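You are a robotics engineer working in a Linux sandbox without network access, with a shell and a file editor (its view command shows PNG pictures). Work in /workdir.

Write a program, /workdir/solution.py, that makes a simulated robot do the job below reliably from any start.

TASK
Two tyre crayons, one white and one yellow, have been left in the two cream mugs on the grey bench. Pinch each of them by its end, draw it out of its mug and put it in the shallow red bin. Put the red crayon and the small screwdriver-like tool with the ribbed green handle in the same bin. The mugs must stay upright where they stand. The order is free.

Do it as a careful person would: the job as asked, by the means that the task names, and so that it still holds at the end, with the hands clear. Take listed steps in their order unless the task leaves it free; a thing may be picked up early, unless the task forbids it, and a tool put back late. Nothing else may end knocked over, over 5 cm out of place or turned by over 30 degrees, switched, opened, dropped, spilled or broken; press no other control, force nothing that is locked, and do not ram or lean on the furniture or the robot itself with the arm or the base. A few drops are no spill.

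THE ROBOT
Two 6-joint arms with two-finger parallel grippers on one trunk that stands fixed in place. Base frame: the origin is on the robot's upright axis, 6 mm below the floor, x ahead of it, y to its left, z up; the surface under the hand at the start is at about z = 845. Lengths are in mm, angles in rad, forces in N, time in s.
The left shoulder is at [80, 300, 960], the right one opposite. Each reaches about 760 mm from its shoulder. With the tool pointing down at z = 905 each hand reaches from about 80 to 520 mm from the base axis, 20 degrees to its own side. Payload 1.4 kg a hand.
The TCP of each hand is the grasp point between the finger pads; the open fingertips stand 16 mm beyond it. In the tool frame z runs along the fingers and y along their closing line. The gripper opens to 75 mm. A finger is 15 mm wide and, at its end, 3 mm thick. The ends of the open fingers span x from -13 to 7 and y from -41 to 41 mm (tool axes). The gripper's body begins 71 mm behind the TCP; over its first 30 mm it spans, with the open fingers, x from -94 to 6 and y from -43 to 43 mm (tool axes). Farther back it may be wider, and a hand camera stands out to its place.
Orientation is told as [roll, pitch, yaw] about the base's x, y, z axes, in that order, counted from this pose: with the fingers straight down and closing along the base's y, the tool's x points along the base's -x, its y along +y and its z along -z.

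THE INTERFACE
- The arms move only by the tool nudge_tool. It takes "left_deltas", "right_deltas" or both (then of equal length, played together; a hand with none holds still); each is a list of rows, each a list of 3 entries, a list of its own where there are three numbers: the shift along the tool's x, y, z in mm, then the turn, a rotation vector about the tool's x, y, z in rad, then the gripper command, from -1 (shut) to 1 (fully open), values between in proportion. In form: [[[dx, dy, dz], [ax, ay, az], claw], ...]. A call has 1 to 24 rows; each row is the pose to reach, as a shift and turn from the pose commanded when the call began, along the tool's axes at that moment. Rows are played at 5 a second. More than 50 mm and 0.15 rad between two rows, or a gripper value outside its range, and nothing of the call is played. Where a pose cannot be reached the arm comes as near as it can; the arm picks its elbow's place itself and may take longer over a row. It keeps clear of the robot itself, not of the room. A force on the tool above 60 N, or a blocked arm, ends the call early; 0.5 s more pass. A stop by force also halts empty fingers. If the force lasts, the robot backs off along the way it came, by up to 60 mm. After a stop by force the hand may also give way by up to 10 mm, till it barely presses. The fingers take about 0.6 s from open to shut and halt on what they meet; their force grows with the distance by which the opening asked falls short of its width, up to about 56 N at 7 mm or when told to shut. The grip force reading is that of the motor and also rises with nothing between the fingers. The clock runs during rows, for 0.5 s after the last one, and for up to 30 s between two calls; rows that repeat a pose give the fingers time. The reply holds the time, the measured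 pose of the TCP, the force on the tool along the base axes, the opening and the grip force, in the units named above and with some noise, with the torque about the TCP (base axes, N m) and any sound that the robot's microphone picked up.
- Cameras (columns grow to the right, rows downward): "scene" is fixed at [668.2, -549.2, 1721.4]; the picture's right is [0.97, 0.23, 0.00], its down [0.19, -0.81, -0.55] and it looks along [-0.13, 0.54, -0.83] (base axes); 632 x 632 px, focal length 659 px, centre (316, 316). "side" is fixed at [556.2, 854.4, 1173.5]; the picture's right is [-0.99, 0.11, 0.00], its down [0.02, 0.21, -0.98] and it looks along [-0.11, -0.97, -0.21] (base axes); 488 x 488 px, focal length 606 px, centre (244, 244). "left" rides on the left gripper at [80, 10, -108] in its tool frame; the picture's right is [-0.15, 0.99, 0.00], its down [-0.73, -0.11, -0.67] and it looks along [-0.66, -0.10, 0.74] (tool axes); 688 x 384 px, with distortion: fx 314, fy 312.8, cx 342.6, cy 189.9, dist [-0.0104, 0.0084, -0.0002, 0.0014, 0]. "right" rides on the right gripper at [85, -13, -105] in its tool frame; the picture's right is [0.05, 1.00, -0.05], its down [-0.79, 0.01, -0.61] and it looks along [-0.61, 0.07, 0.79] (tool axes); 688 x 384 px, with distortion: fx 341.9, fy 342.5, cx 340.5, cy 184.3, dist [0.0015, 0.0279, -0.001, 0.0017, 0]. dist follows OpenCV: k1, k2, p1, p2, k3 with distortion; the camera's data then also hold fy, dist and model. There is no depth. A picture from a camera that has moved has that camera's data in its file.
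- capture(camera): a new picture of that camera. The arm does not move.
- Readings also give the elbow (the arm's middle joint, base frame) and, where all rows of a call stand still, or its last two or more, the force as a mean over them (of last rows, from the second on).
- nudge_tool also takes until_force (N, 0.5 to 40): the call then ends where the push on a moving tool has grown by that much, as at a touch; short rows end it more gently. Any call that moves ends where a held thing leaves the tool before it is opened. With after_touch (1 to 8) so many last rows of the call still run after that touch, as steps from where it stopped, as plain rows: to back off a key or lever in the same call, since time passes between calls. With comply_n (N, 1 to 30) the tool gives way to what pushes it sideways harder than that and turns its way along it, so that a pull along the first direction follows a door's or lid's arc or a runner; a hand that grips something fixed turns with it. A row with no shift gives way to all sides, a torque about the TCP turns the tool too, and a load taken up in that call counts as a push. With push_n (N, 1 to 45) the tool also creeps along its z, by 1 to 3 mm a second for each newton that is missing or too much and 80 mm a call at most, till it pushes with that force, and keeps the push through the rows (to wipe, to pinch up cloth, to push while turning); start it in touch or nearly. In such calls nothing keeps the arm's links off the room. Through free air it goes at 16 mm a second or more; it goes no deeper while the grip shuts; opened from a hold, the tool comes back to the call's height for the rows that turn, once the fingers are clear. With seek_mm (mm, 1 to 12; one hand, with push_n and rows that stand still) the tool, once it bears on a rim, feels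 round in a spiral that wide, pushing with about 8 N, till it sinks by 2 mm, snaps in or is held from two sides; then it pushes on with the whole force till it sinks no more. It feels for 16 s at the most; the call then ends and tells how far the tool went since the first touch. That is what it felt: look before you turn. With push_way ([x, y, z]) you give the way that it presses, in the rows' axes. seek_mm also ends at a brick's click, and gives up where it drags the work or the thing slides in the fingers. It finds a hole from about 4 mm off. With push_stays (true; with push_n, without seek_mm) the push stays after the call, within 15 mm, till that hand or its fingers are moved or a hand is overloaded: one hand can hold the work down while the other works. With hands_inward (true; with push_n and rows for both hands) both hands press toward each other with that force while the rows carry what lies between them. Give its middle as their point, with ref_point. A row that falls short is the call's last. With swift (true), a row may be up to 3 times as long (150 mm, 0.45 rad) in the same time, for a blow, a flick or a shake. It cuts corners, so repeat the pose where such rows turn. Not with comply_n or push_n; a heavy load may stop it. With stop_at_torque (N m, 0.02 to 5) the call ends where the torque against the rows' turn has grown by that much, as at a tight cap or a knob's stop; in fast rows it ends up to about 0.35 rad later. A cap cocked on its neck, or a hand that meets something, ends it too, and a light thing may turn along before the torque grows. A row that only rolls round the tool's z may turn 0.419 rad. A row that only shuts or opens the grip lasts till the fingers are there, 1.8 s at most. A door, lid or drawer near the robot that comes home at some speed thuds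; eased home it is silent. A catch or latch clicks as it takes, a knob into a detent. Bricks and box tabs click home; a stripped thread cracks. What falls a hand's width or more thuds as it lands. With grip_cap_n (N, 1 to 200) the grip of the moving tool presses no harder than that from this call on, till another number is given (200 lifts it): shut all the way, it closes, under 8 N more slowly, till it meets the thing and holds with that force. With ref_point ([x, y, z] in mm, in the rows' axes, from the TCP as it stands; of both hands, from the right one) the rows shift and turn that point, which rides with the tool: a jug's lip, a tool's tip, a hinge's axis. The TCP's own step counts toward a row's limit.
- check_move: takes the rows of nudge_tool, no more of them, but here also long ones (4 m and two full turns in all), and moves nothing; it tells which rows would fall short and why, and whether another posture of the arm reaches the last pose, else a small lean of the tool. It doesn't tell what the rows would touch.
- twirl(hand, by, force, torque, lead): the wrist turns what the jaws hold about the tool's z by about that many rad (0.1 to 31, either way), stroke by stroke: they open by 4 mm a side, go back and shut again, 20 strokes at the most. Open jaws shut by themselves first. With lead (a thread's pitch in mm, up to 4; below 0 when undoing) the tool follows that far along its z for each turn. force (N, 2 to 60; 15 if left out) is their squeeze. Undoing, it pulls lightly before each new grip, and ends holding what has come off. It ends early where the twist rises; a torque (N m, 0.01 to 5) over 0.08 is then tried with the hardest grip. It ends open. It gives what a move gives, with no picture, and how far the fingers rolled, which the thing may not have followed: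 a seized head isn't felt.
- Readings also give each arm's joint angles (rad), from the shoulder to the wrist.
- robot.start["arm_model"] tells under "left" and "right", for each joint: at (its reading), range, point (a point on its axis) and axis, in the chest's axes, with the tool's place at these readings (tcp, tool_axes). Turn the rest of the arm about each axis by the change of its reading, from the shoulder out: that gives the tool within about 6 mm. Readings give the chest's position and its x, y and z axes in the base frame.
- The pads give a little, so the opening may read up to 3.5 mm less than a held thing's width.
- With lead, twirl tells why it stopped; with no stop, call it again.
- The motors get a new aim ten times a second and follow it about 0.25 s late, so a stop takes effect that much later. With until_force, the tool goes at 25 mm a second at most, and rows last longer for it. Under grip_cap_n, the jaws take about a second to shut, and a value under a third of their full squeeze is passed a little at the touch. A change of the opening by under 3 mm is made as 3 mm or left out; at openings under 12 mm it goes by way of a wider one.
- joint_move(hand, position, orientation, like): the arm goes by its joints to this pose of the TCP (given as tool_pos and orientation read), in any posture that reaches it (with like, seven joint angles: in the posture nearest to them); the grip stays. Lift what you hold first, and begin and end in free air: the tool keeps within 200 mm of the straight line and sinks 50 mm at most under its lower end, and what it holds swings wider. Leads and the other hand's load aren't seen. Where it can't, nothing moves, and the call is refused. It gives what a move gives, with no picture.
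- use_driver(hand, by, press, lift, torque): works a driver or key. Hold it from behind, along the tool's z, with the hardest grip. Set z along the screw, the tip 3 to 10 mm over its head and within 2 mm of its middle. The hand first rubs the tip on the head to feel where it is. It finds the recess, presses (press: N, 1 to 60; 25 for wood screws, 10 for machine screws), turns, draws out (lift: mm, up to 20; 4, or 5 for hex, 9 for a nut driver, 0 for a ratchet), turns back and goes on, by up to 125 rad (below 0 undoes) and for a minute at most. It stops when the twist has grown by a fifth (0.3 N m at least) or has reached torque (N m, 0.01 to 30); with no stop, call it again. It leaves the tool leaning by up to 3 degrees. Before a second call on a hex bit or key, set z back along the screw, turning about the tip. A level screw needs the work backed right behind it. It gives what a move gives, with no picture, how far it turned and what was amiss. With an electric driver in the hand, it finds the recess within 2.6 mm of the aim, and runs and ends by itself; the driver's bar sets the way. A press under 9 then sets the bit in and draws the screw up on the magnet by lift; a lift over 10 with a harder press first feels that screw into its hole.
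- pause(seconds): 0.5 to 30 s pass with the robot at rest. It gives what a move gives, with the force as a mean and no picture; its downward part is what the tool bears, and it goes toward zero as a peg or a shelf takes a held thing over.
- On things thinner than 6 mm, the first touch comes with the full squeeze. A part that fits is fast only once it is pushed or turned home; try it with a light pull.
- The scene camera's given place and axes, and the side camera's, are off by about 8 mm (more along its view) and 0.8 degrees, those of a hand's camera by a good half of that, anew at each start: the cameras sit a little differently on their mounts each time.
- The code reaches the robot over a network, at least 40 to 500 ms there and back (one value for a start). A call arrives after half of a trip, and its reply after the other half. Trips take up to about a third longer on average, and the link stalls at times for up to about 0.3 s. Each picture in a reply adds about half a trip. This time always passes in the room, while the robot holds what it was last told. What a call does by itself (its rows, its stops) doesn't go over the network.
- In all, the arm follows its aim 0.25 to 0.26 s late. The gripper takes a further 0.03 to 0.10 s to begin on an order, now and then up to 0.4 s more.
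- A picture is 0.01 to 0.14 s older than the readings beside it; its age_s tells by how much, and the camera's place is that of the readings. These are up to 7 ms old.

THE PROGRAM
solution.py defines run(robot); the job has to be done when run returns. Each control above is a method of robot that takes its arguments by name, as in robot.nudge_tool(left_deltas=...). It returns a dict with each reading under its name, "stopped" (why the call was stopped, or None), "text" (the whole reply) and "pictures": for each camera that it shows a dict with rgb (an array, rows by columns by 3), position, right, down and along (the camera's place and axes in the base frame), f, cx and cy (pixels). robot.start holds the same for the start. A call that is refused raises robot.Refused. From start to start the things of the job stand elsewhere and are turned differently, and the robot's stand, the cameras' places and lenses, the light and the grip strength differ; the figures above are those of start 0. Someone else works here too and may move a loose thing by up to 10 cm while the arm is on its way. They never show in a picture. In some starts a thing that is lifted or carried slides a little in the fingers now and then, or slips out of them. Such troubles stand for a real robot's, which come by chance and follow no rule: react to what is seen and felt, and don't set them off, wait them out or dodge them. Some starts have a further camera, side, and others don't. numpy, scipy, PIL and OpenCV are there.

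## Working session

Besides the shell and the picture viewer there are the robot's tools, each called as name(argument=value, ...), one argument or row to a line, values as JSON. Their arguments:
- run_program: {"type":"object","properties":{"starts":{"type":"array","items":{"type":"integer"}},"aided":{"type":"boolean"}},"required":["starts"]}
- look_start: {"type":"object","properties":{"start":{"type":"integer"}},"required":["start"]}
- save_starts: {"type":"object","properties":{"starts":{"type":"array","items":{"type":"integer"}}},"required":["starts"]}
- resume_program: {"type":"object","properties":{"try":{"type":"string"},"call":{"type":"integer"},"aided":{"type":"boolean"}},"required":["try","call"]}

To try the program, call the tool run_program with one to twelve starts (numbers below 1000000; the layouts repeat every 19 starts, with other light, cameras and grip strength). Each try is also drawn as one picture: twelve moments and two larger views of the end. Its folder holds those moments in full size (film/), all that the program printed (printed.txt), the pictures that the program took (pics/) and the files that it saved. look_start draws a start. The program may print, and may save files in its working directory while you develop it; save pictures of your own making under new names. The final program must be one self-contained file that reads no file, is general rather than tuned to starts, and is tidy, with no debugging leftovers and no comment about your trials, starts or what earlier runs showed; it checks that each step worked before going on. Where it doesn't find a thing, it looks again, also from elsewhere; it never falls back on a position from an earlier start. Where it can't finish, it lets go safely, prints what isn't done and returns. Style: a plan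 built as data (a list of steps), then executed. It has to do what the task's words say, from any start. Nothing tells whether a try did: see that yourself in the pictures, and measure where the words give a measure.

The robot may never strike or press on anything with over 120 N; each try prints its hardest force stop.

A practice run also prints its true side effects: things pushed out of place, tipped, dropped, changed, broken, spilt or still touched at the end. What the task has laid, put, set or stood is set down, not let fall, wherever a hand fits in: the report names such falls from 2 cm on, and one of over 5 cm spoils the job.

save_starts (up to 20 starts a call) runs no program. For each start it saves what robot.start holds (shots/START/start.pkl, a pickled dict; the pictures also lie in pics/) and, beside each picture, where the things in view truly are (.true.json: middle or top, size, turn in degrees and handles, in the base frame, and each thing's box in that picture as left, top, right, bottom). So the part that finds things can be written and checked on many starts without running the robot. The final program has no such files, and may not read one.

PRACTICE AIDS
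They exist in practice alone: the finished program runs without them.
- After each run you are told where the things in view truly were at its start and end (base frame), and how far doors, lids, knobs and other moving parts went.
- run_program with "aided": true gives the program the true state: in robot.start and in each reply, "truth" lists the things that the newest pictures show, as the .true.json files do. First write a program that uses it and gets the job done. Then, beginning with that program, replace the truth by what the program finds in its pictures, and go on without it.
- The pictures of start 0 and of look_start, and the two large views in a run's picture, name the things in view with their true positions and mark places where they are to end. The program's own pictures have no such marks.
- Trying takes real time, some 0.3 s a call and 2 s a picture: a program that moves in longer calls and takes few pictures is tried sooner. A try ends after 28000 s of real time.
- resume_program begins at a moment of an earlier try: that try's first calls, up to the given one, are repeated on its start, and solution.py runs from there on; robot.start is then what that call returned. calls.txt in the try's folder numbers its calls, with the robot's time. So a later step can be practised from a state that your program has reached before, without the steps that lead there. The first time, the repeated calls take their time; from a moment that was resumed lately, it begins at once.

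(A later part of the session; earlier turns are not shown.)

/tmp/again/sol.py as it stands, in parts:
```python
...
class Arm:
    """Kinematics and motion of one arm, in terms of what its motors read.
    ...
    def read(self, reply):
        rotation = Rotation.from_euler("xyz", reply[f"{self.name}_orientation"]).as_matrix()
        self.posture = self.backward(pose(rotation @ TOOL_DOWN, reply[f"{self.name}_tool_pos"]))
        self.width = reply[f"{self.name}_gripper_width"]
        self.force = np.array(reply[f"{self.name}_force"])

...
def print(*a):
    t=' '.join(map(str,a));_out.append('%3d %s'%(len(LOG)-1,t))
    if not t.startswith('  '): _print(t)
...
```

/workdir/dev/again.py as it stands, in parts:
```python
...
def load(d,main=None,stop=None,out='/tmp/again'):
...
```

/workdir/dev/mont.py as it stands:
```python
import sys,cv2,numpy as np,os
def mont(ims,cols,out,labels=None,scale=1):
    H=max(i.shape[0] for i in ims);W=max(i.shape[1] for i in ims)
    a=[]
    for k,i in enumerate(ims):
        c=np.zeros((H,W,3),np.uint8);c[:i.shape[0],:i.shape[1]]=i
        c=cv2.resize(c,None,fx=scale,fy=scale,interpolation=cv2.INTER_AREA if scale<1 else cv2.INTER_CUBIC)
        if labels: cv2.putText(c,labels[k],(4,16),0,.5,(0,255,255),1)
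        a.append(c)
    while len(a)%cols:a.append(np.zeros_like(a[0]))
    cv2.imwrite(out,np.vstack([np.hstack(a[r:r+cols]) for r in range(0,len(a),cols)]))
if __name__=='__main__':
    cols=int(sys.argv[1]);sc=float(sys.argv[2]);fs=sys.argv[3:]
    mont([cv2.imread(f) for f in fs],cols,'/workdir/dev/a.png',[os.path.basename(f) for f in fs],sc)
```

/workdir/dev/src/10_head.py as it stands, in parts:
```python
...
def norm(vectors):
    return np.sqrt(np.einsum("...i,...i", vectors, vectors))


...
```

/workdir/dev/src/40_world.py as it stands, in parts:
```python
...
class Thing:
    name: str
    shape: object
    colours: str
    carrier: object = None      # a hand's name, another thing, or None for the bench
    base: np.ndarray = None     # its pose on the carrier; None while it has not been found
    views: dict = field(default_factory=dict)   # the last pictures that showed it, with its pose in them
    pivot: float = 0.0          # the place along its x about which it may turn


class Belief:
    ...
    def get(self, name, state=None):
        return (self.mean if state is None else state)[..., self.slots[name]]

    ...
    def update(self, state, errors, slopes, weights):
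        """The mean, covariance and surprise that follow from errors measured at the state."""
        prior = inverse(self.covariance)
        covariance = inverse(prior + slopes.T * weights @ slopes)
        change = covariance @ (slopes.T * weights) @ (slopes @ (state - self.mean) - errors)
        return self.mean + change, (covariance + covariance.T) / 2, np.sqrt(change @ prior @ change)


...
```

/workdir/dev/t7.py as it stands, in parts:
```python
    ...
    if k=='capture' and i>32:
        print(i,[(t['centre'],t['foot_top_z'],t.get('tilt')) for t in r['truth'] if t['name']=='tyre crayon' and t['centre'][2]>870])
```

run_program(
  starts=[21,30],
  aided=true,
)

```text
start 21: the program crashed; ended at 390 s after 248 calls; force stops 0; side effects: parts bin is still touched; picture: runs/013_start21/film.png
truly, at the start (base frame, mm): tyre crayon middle [521.0, 208.0, 841.0], turned -174.0 degrees; parts bin middle [670.0, -19.0, 856.0], turned -82.0 degrees; tyre crayon middle [471.0, 60.0, 896.0], turned -146.0 degrees; valve core driver middle [399.0, -269.0, 843.0], turned 179.0 degrees; tyre crayon middle [600.0, -232.0, 896.0], turned 105.0 degrees; mug middle [494.0, 54.0, 880.0], turned -52.0 degrees; mug middle [615.0, -234.0, 880.0], turned 49.0 degrees; funnel middle [410.0, -560.0, 895.0], turned 142.0 degrees; motor oil bottle middle [567.0, -560.0, 944.0], turned 71.0 degrees; brake disc middle [647.0, 536.0, 855.0], turned -75.0 degrees; oil can middle [708.0, -476.0, 925.0], turned -141.0 degrees; lid middle [567.0, -560.0, 1048.0], turned 71.0 degrees; oil filter middle [818.0, -311.0, 879.0], turned -47.0 degrees; oil filter middle [815.0, 226.0, 879.0], turned -132.0 degrees; shop rag middle [430.0, -736.0, 834.0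], its own corners [[546.0, -801.0, 833.0], [546.0, -798.0, 835.0], [308.0, -777.0, 835.0], [307.0, -779.0, 833.0]], 51% lying open; oil filter middle [830.0, -208.0, 879.0], turned -140.0 degrees
truly, at the end (base frame, mm): tyre crayon middle [521.0, 208.0, 841.0], turned -174.0 degrees; parts bin middle [676.0, -18.0, 856.0], turned -83.0 degrees; tyre crayon middle [674.0, -4.0, 842.0], turned -119.0 degrees; valve core driver middle [714.0, -12.0, 848.0], turned 97.0 degrees; tyre crayon middle [601.0, -233.0, 896.0], turned 109.0 degrees; mug middle [453.0, 76.0, 880.0], turned -33.0 degrees; mug middle [615.0, -234.0, 880.0], turned 48.0 degrees; oil filter middle [842.0, -59.0, 879.0], turned -105.0 degrees; oil filter middle [860.0, 74.0, 879.0], turned -112.0 degrees; oil filter middle [830.0, -208.0, 879.0], turned -140.0 degrees; oil filter middle [815.0, 226.0, 879.0], turned -132.0 degrees; oil filter middle [818.0, -311.0, 879.0], turned -47.0 degrees
, in lay
    rise(world, hand)
    ~~~~^^^^^^^^^^^^^
  File "solution.py", line 1147, in rise
    glide(world, hand, np.concatenate([near, straight(near[-1], far[-1])]), 12)
    ~~~~~^^^^^^^^^^^^^^^^^^^^^^^^^^^^^^^^^^^^^^^^^^^^^^^^^^^^^^^^^^^^^^^^^^^^^^
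  File "solution.py", line 1140, in glide
    world.arms[hand].follow(world.posture(hand, tools), pace)
    ~~~~~~~~~~~~~~~~~~~~~~~^^^^^^^^^^^^^^^^^^^^^^^^^^^^^^^^^^
  File "solution.py", line 345, in follow
    self.play(aims, opening)
    ~~~~~~~~~^^^^^^^^^^^^^^^
  File "solution.py", line 309, in play
    reply = self.robot.nudge_tool(**{f"{self.name}_deltas": rows}, **options)
  File "solution.py", line 1453, in f
    r=getattr(s.r,k)(**kw);LOG.append((k,kw,r));return r
           ~~~~~~~~~~~~^^
Refused: row 1 steps farther than a row can; nothing moved

During handling of the above exception, another exception occurred:

Traceback (most recent call last):
  File "solution.py", line 1463, in run
    try: _run(Rec(robot))
         ~~~~^^^^^^^^^^^^
  File "solution.py", line 1437, in run
    back_off(world)
    ~~~~~~~~^^^^^^^
  File "solution.py", line 1423, in back_off
    rise(world, hand)
    ~~~~^^^^^^^^^^^^^
  File "solution.py", line 1147, in rise
    glide(world, hand, np.concatenate([near, straight(near[-1], far[-1])]), 12)
    ~~~~~^^^^^^^^^^^^^^^^^^^^^^^^^^^^^^^^^^^^^^^^^^^^^^^^^^^^^^^^^^^^^^^^^^^^^^
  File "solution.py", line 1140, in glide
    world.arms[hand].follow(world.posture(hand, tools), pace)
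    ~~~~~~~~~~~~~~~~~~~~~~~^^^^^^^^^^^^^^^^^^^^^^^^^^^^^^^^^^
  File "solution.py", line 345, in follow
    self.play(aims, opening)
    ~~~~~~~~~^^^^^^^^^^^^^^^
  File "solution.py", line 309, in play
    reply = self.robot.nudge_tool(**{f"{self.name}_deltas": rows}, **options)
  File "solution.py", line 1453, in f
    r=getattr(s.r,k)(**kw);LOG.append((k,kw,r));return r
Refused: row 1 steps farther than a row can; nothing moved

start 30: the program ran to its end; ended at 388 s after 228 calls; force stops 0; side effects: mug a was pushed out of place; mug a was to be left alone; picture: runs/013_start30/film.png
truly, at the start (base frame, mm): tyre crayon middle [534.0, 339.0, 840.0], turned -163.0 degrees; parts bin middle [437.0, -8.0, 856.0], turned -175.0 degrees; tyre crayon middle [507.0, 217.0, 891.0], turned 66.0 degrees; valve core driver middle [409.0, -327.0, 843.0], turned 60.0 degrees; tyre crayon middle [461.0, -129.0, 896.0], turned -105.0 degrees; mug middle [491.0, 221.0, 879.0], turned 148.0 degrees; mug middle [458.0, -156.0, 879.0], turned -112.0 degrees; funnel middle [401.0, -481.0, 894.0], turned 83.0 degrees; brake disc middle [613.0, 537.0, 855.0], turned -35.0 degrees; oil filter middle [696.0, -209.0, 878.0], turned -56.0 degrees; oil filter middle [656.0, -67.0, 878.0], turned -38.0 degrees; motor oil bottle middle [656.0, -562.0, 943.0], turned 68.0 degrees; oil can middle [750.0, -473.0, 925.0], turned -74.0 degrees; shop rag middle [445.0, -721.0, 833.0], its own corners [[563.0, -783.0, 833.0], [563.0, -780.0, 834.0], [324.0, -766.0, 834.0], [323.0, -768.0, 833.0]], 51% lying open; oil filter middle [649.0, 253.0, 878.0], turned -45.0 degrees
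truly, at the end (base frame, mm): tyre crayon middle [430.0, -38.0, 842.0], turned -179.0 degrees; parts bin middle [437.0, -7.0, 856.0], turned -175.0 degrees; tyre crayon middle [453.0, 6.0, 842.0], turned 166.0 degrees; valve core driver middle [438.0, -10.0, 846.0], turned -10.0 degrees; tyre crayon middle [453.0, 24.0, 842.0], turned 167.0 degrees; mug middle [478.0, 184.0, 879.0], turned 109.0 degrees; mug middle [458.0, -156.0, 879.0], turned -112.0 degrees; funnel middle [401.0, -481.0, 894.0], turned 83.0 degrees; oil filter middle [649.0, 253.0, 878.0], turned -45.0 degrees
lay: the white crayon has shifted in the fingers
```

```bash
cd /workdir && cat > dev/tr.py <<'EOF'
"""truth changes along an aided log, merged with the notes"""
import sys,pickle,numpy as np
d='/workdir/runs/'+sys.argv[1];L=pickle.load(open(d+'/log.pkl','rb'));lo,hi=(map(int,sys.argv[2:4]) if sys.argv[2:] else (0,9999))
out=[];seen=[]
for i,(k,kw,r) in enumerate(L):
    if k not in('capture','start'): continue
    for t in r.get('truth',[]):
        if t['name'] in('mug','parts bin'):
            c=np.array(t['centre']);m=[s for s in seen if s[0]==t['name'] and np.linalg.norm(s[1]-c)<130]
            if not m: seen.append([t['name'],c])
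            elif np.linalg.norm(m[0][1]-c)>1.5: out.append((i,'%3d !!! %s moved %s'%(i,t['name'],c-m[0][1])));m[0][1]=c
N=[l.rstrip() for l in open(d+'/notes.txt') if l[:3].strip().isdigit()]
for j,l in enumerate(N):
    if 'settle' in l and j+1<len(N) and 'settle' in N[j+1]: continue
    if not sys.argv[2:] and ('settle' in l or 'watch' in l): continue
    out.append((int(l[:3]),l.replace("'",'')))
print('\n'.join(l for i,l in sorted(out,key=lambda o:o[0]) if lo<=i<=hi))
EOF
python3 dev/tr.py 013_start21; echo; python3 dev/tr.py 013_start30
```

```text
 28    in mug white crayon merit 28 lean 19 foot r 18
 28    pinch white crayon left cost 2 cover 2 tilt 20 bank -2 [109.15   3.15  -0.03   2.37   0.06]
 38    width 16.8
 42    width 16.4
 49    in mug white crayon merit 45 lean 25 foot r 12
 49    pinch white crayon left cost 4 cover 2 tilt 25 bank 7 [107.66   1.09   0.62   4.18   0.27]
 62    width 8.4
 65 !!! mug moved [-15.  10.   0.]
 66    width 7.6
 71    rediscovered left mug in left [470.  79. 878.]
 73    in mug white crayon merit 45 lean 27 foot r 16
 73    pinch white crayon left cost 4 cover 2 tilt 23 bank -5 [107.76  -1.05   0.63   5.5   -0.34]
 81    width 21.6
 84 !!! mug moved [-20.   7.   0.]
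 85    width 0.0
 90    rediscovered left mug in left [445.  80. 879.]
 92    in mug white crayon merit 44 lean 27 foot r 16
 92    pinch white crayon left cost 5 cover 2 tilt 19 bank 2 [108.09   0.95   0.61   3.7    0.36]
101    width 13.2
102 !!! mug moved [-2.  1.  0.]
104 !!! mug moved [-4.  4.  0.]
105    width 0.0
110    rediscovered left mug in left [438.  85. 879.]
112    in mug white crayon merit 45 lean 30 foot r 21
112    pinch white crayon left cost 28 cover 0 tilt 35 bank -2 [111.12  -0.03   1.15  11.84   0.  ]
119    width 10.8
120    laying cost 28 swing 11 fall 10 [-11.46   6.04  -0.54   0.89  -0.4    0.2    0.  ]
122    held 1.0 [-2.71 -0.02  0.6   0.    0.01  0.  ] 10.6
130    width 10.0
141    in bin white crayon merit 22 [-24.   9.  11.]
146    in mug yellow crayon merit 39 lean 19 foot r 18
146    pinch yellow crayon right cost 2 cover 2 tilt 28 bank 0 [109.64  -2.74   0.19   2.19  -0.14]
158    width 15.8
159 straighten: the right arm cannot reach that far
167    in mug yellow crayon merit 39 lean 21 foot r 18
167    pinch yellow crayon right cost 2 cover 2 tilt 29 bank -0 [109.95  -2.63   0.21   2.    -0.17]
175    width 16.6
176 straighten: the right arm cannot reach that far
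184    in mug yellow crayon merit 37 lean 21 foot r 18
184    pinch yellow crayon right cost 2 cover 2 tilt 27 bank -0 [109.74  -2.75   0.14   2.02  -0.14]
197    width 17.0
198 straighten: the right arm cannot reach that far
206    in mug yellow crayon merit 37 lean 21 foot r 18
206    pinch yellow crayon right cost 2 cover 2 tilt 27 bank 1 [109.73  -2.8    0.12   2.    -0.16]
214    width 16.0
215 straighten: the right arm cannot reach that far
219    pinch green tool right cost 0 cover 15 tilt 0 bank 0 [37.4  -0.    1.57  7.79  0.  ]
228    width 21.2
229    laying cost 20 swing 0 fall 10 [-5.32 27.35  3.   -0.72  0.03  0.18  9.52]
232    held 0.5588235294117647 [-0.77 -0.   -0.32  0.   -0.    0.  ] 21.2
240 !!! parts bin moved [2. 1. 0.]
246 lay: row 1 steps farther than a row can; nothing moved

 28    in mug white crayon merit 33 lean 35 foot r 29
 28    pinch white crayon left cost 5 cover 3 tilt 19 bank -12 [110.41  -1.12   0.5    2.08  -0.37]
 39    width 21.6
 42 !!! mug moved [ -4. -14.   0.]
 43    width 0.2
 48 !!! mug moved [1. 7. 0.]
 48    rediscovered left mug in left [500. 206. 883.]
 50    in mug white crayon merit 32 lean 29 foot r 24
 50    pinch white crayon left cost 3 cover 2 tilt 42 bank -5 [110.44  -2.51   0.3    2.    -0.23]
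 62    width 4.6
 63 !!! mug moved [-10.   4.   0.]
 65 !!! mug moved [  5. -55.   1.]
 66    width 4.6
 67 !!! mug moved [-5. 21. -1.]
 71    rediscovered left mug in left [481. 169. 882.]
 73    in mug white crayon merit 45 lean 35 foot r 28
 73    pinch white crayon right cost 31 cover 12 tilt 47 bank -1 [88.   -0.01  1.44 11.68  0.  ]
 86    width 16.1
 87    laying cost 10 swing 0 fall 0 [-13.02   7.    -0.54   0.16  -0.01   0.3    0.  ]
 90    held 0.9 [-3.18 -0.09 -3.26 -0.   -0.08  0.  ] 15.9
 90 lay: the white crayon has shifted in the fingers
 91    laying cost 11 swing 0 fall 1 [-14.91   4.04  -0.6    0.12  -0.03   0.22   0.  ]
 93    held 0.9 [-5.14 -0.09 -2.93 -0.   -0.07  0.  ] 15.9
113    in bin white crayon merit 49 [-24.  15.  11.]
118    in mug yellow crayon merit 41 lean 0 foot r 10
118    pinch yellow crayon right cost 5 cover 15 tilt 55 bank -1 [90.95  2.81  0.96  7.46  0.  ]
130    width 14.5
131    laying cost 23 swing 0 fall 13 [-13.29  -9.42  -0.49   0.18  -0.25   0.3    0.  ]
134    held 0.7333333333333333 [ 0.19 -0.04 -1.29 -0.   -0.05  0.  ] 14.5
154    in bin yellow crayon merit 48 [-11. -12.  11.]
155    pinch green tool right cost 0 cover 16 tilt 5 bank -1 [37.54 -0.02  1.48  7.92  0.  ]
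168    width 21.2
169    laying cost 11 swing 0 fall 4 [ 2.08 20.79  3.14 -0.13 -0.14  0.27  0.  ]
171    held 0 [0. 0. 0. 0. 0. 0.] 21.2
192    in bin green tool merit 29 [ 17. -20.  14.]
193    pinch red crayon left cost 8 cover 12 tilt 7 bank 0 [55.79 -0.    1.46 10.54  0.  ]
205    width 14.3
206    laying cost 14 swing 0 fall 8 [ 9.97 31.1  -0.03  0.27  0.2   0.22  0.  ]
208    held 0.7288135593220338 [ 0.78 -0.07 -2.02  0.    0.01 -0.  ] 14.0
228    in bin red crayon merit 52 [14. 30. 11.]
```

```bash
cd /workdir && cat > dev/pic.py <<'EOF'
"""pic.py COLS SCALE run:idx,idx ... : montage of logged captures (overlay if there is one)"""
import sys,pickle,os,cv2,numpy as np
sys.path.insert(0,'/workdir/dev')
from mont import mont
ims=[];crop=os.environ.get('CROP')
for a in sys.argv[3:]:
    d,ix=a.split(':');d='/workdir/runs/'+d;L=pickle.load(open(d+'/log.pkl','rb'))
    for e in ix.split(','):
        lo,hi=map(int,e.split('-')) if '-' in e else (int(e),int(e))
        for i in range(lo,min(hi+1,len(L))):
            k,kw,r=L[i]
            if k!='capture': continue
            f=d+'/ov_%03d.jpg'%i;im=cv2.imread(f) if os.path.exists(f) else r['pictures'][kw['camera']]['rgb'][...,::-1].copy()
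            if kw['camera']=='scene': im=cv2.copyMakeBorder(im[150:534],0,0,28,28,0)
            if crop: im=im[:290,170:520].copy()
            cv2.putText(im,d[-3:]+':'+str(i),(4,im.shape[0]-8),0,.7,(0,255,255),2);ims.append(im)
            if os.environ.get('TR'): print(i,[(t['name'][:4],t['centre'],t['foot_top_z']) for t in r['truth'] if t['name']=='tyre crayon' and t['centre'][2]>870])
mont(ims,int(sys.argv[1]),'/workdir/dev/a.png',scale=float(sys.argv[2]))
EOF
TR=1 CROP=1 python3 dev/pic.py 6 0.85 013_start21:33-49,60-66,80-85 013_start30:36-43,60-67 | cut -c1-130
```

```text
35 [('tyre', [471.0, 60.0, 896.0], [839.0, 953.0]), ('tyre', [600.0, -232.0, 896.0], [838.0, 953.0])]
39 [('tyre', [471.0, 59.0, 896.0], [839.0, 953.0]), ('tyre', [600.0, -232.0, 896.0], [838.0, 953.0])]
41 [('tyre', [504.0, 81.0, 901.0], [843.0, 959.0]), ('tyre', [600.0, -232.0, 896.0], [838.0, 953.0])]
43 [('tyre', [481.0, 74.0, 897.0], [839.0, 955.0]), ('tyre', [600.0, -232.0, 896.0], [838.0, 953.0])]
47 [('tyre', [487.0, 58.0, 894.0], [839.0, 949.0]), ('tyre', [600.0, -232.0, 896.0], [838.0, 953.0])]
49 [('tyre', [487.0, 58.0, 894.0], [839.0, 949.0]), ('tyre', [600.0, -232.0, 896.0], [838.0, 953.0])]
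63 [('tyre', [477.0, 54.0, 895.0], [838.0, 952.0]), ('tyre', [600.0, -232.0, 896.0], [838.0, 953.0])]
65 [('tyre', [462.0, 90.0, 904.0], [846.0, 963.0]), ('tyre', [600.0, -232.0, 896.0], [838.0, 953.0])]
80 [('tyre', [479.0, 77.0, 894.0], [838.0, 950.0]), ('tyre', [600.0, -232.0, 896.0], [838.0, 953.0])]
82 [('tyre', [480.0, 78.0, 894.0], [838.0, 951.0]), ('tyre', [600.0, -232.0, 896.0], [838.0, 953.0])]
84 [('tyre', [453.0, 74.0, 895.0], [838.0, 951.0]), ('tyre', [600.0, -232.0, 896.0], [838.0, 953.0])]
36 [('tyre', [507.0, 217.0, 891.0], [837.0, 945.0]), ('tyre', [461.0, -129.0, 896.0], [839.0, 954.0])]
40 [('tyre', [506.0, 217.0, 891.0], [838.0, 945.0]), ('tyre', [461.0, -129.0, 896.0], [839.0, 954.0])]
42 [('tyre', [498.0, 202.0, 891.0], [837.0, 945.0]), ('tyre', [461.0, -129.0, 896.0], [839.0, 954.0])]
63 [('tyre', [488.0, 203.0, 891.0], [837.0, 945.0]), ('tyre', [461.0, -129.0, 896.0], [839.0, 954.0])]
65 [('tyre', [494.0, 148.0, 891.0], [837.0, 946.0]), ('tyre', [461.0, -129.0, 896.0], [839.0, 954.0])]
67 [('tyre', [488.0, 169.0, 891.0], [837.0, 945.0]), ('tyre', [461.0, -129.0, 896.0], [839.0, 954.0])]
```

View /workdir/dev/a.png

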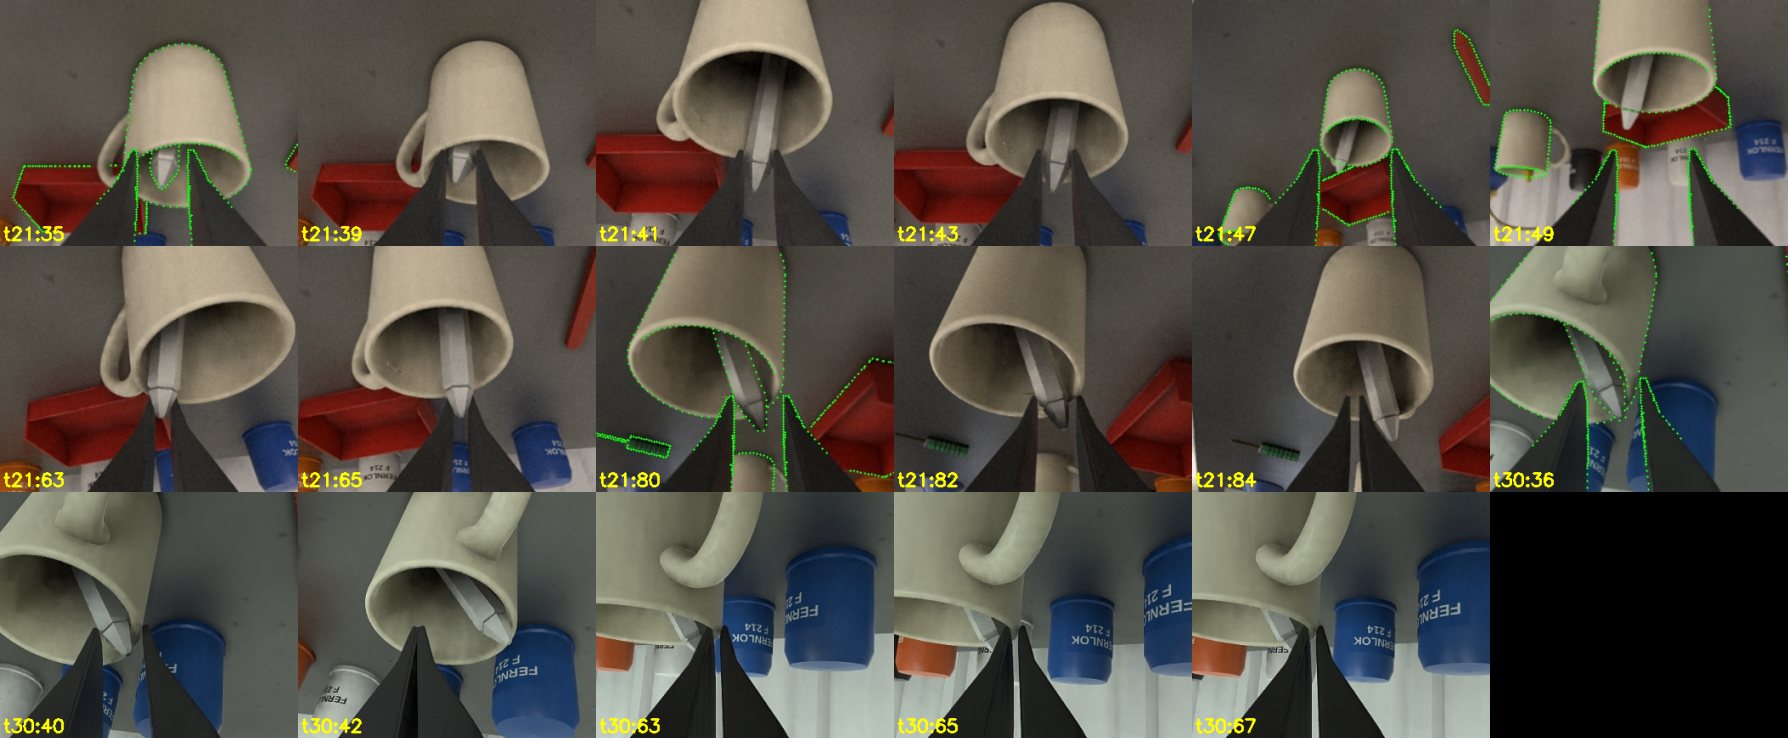

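```bash
cd /workdir && cat > dev/t7.py <<'EOF'
from again import *
g=load('013_start21');globals().update({k:v for k,v in g.items() if k not in('print',)})
np.set_printoptions(precision=3,suppress=True,linewidth=170)
L=P.L;a=Arm(P,'right');b=Arm(P,'left')
for i in range(229,len(L)):
    k,kw,r=L[i]
    if k!='nudge_tool': continue
    a.read(r);print(i,len(kw['right_deltas']),a.posture,a.force,r['right_finger_force'],a.width)
for i in (38,40,42,44,45,62,64,66): print(i,L[i][2]['left_finger_force'],L[i][2]['left_gripper_width'],L[i][2]['left_tool_pos'],L[i][2]['left_orientation'])
EOF
cd dev && python3 t7.py; python3 tr.py 013_start21 229 250;  python3 pic.py 3 0.8 013_start21:232-246,128-131
```

```text
229 8 [0.079 0.524 1.418 1.197 0.019 0.126] [-0.3 -0.4 -2.5] 19.0 21.2
230 24 [0.421 1.075 0.646 0.655 0.309 1.909] [-10.7  -4.7  -2.3] 18.8 21.2
231 1 [0.422 1.087 0.64  0.643 0.31  1.916] [-4.9 -2.2  1. ] 19.2 21.2
234 8 [0.422 1.216 0.569 0.67  0.32  1.93 ] [-10.8  -4.   -0.5] 18.3 21.2
236 1 [0.423 1.214 0.583 0.663 0.327 1.93 ] [7.9 3.1 0.1] 19.9 21.2
237 1 [0.424 1.208 0.578 0.674 0.329 1.934] [-10.5  -4.1  -1.3] 19.2 21.2
238 1 [0.421 1.2   0.574 0.664 0.33  1.932] [-3.9 -2.6 -1.9] 18.9 21.2
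239 7 [0.42  1.217 0.601 0.621 0.321 1.924] [4.5 2.8 3.3] 19.0 21.2
241 1 [0.421 1.213 0.618 0.591 0.324 1.922] [-6.  -2.8  1.3] 18.7 21.2
242 1 [0.419 1.222 0.599 0.605 0.323 1.92 ] [4.9 3.1 4.9] 19.1 21.2
243 1 [0.419 1.22  0.611 0.584 0.328 1.918] [5.7 4.  6.6] 19.0 21.2
244 1 [0.419 1.221 0.61  0.587 0.327 1.916] [-8.2 -3.   5.4] 19.2 21.2
245 1 [0.419 1.221 0.608 0.589 0.327 1.916] [6.  3.9 5.4] 18.6 21.2
246 2 [0.418 1.225 0.596 0.588 0.329 1.913] [-4.4 -1.6  5.5] 0.1 28.8
38 7.9 16.8 [454.4, 46.2, 948.4] [-0.026, -0.347, 0.117]
40 6.1 16.4 [502.8, 73.7, 954.1] [-0.025, -0.346, 0.117]
42 5.8 16.4 [479.5, 64.8, 951.6] [-0.024, -0.34, 0.111]
44 0.1 28.4 [479.5, 64.4, 951.5] [-0.023, -0.344, 0.119]
45 0.0 28.4 [478.9, 65.6, 1025.2] [-0.077, -0.415, 0.141]
62 30.0 8.4 [499.3, 39.4, 951.4] [0.133, -0.43, -0.105]
64 25.9 7.8 [480.1, 85.4, 963.8] [0.112, -0.452, -0.094]
66 25.8 7.6 [485.3, 67.5, 959.3] [0.136, -0.431, -0.103]
229    laying cost 20 swing 0 fall 10 [-5.32 27.35  3.   -0.72  0.03  0.18  9.52]
232    held 0.5588235294117647 [-0.77 -0.   -0.32  0.   -0.    0.  ] 21.2
233    watch red bin {red bin: 0.95, right m: 0.0, green t: 0.5, white c: 1.0} [ 0.9 -0.5 -0. ]
235    watch red bin {red bin: 0.91, right m: 0.0, green t: 0.46, white c: 0.97} [ 1.1 -1.8 -0. ]
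238    settle [-1.2  0.7 -0.7]
240 !!! parts bin moved [2. 1. 0.]
240    watch red bin {red bin: 0.84, green t: 0.0, white c: 0.92} [ 3.9 -2.5 -0. ]
244    settle [-3.1 -1.1 -6.9]
246 lay: row 1 steps farther than a row can; nothing moved
```

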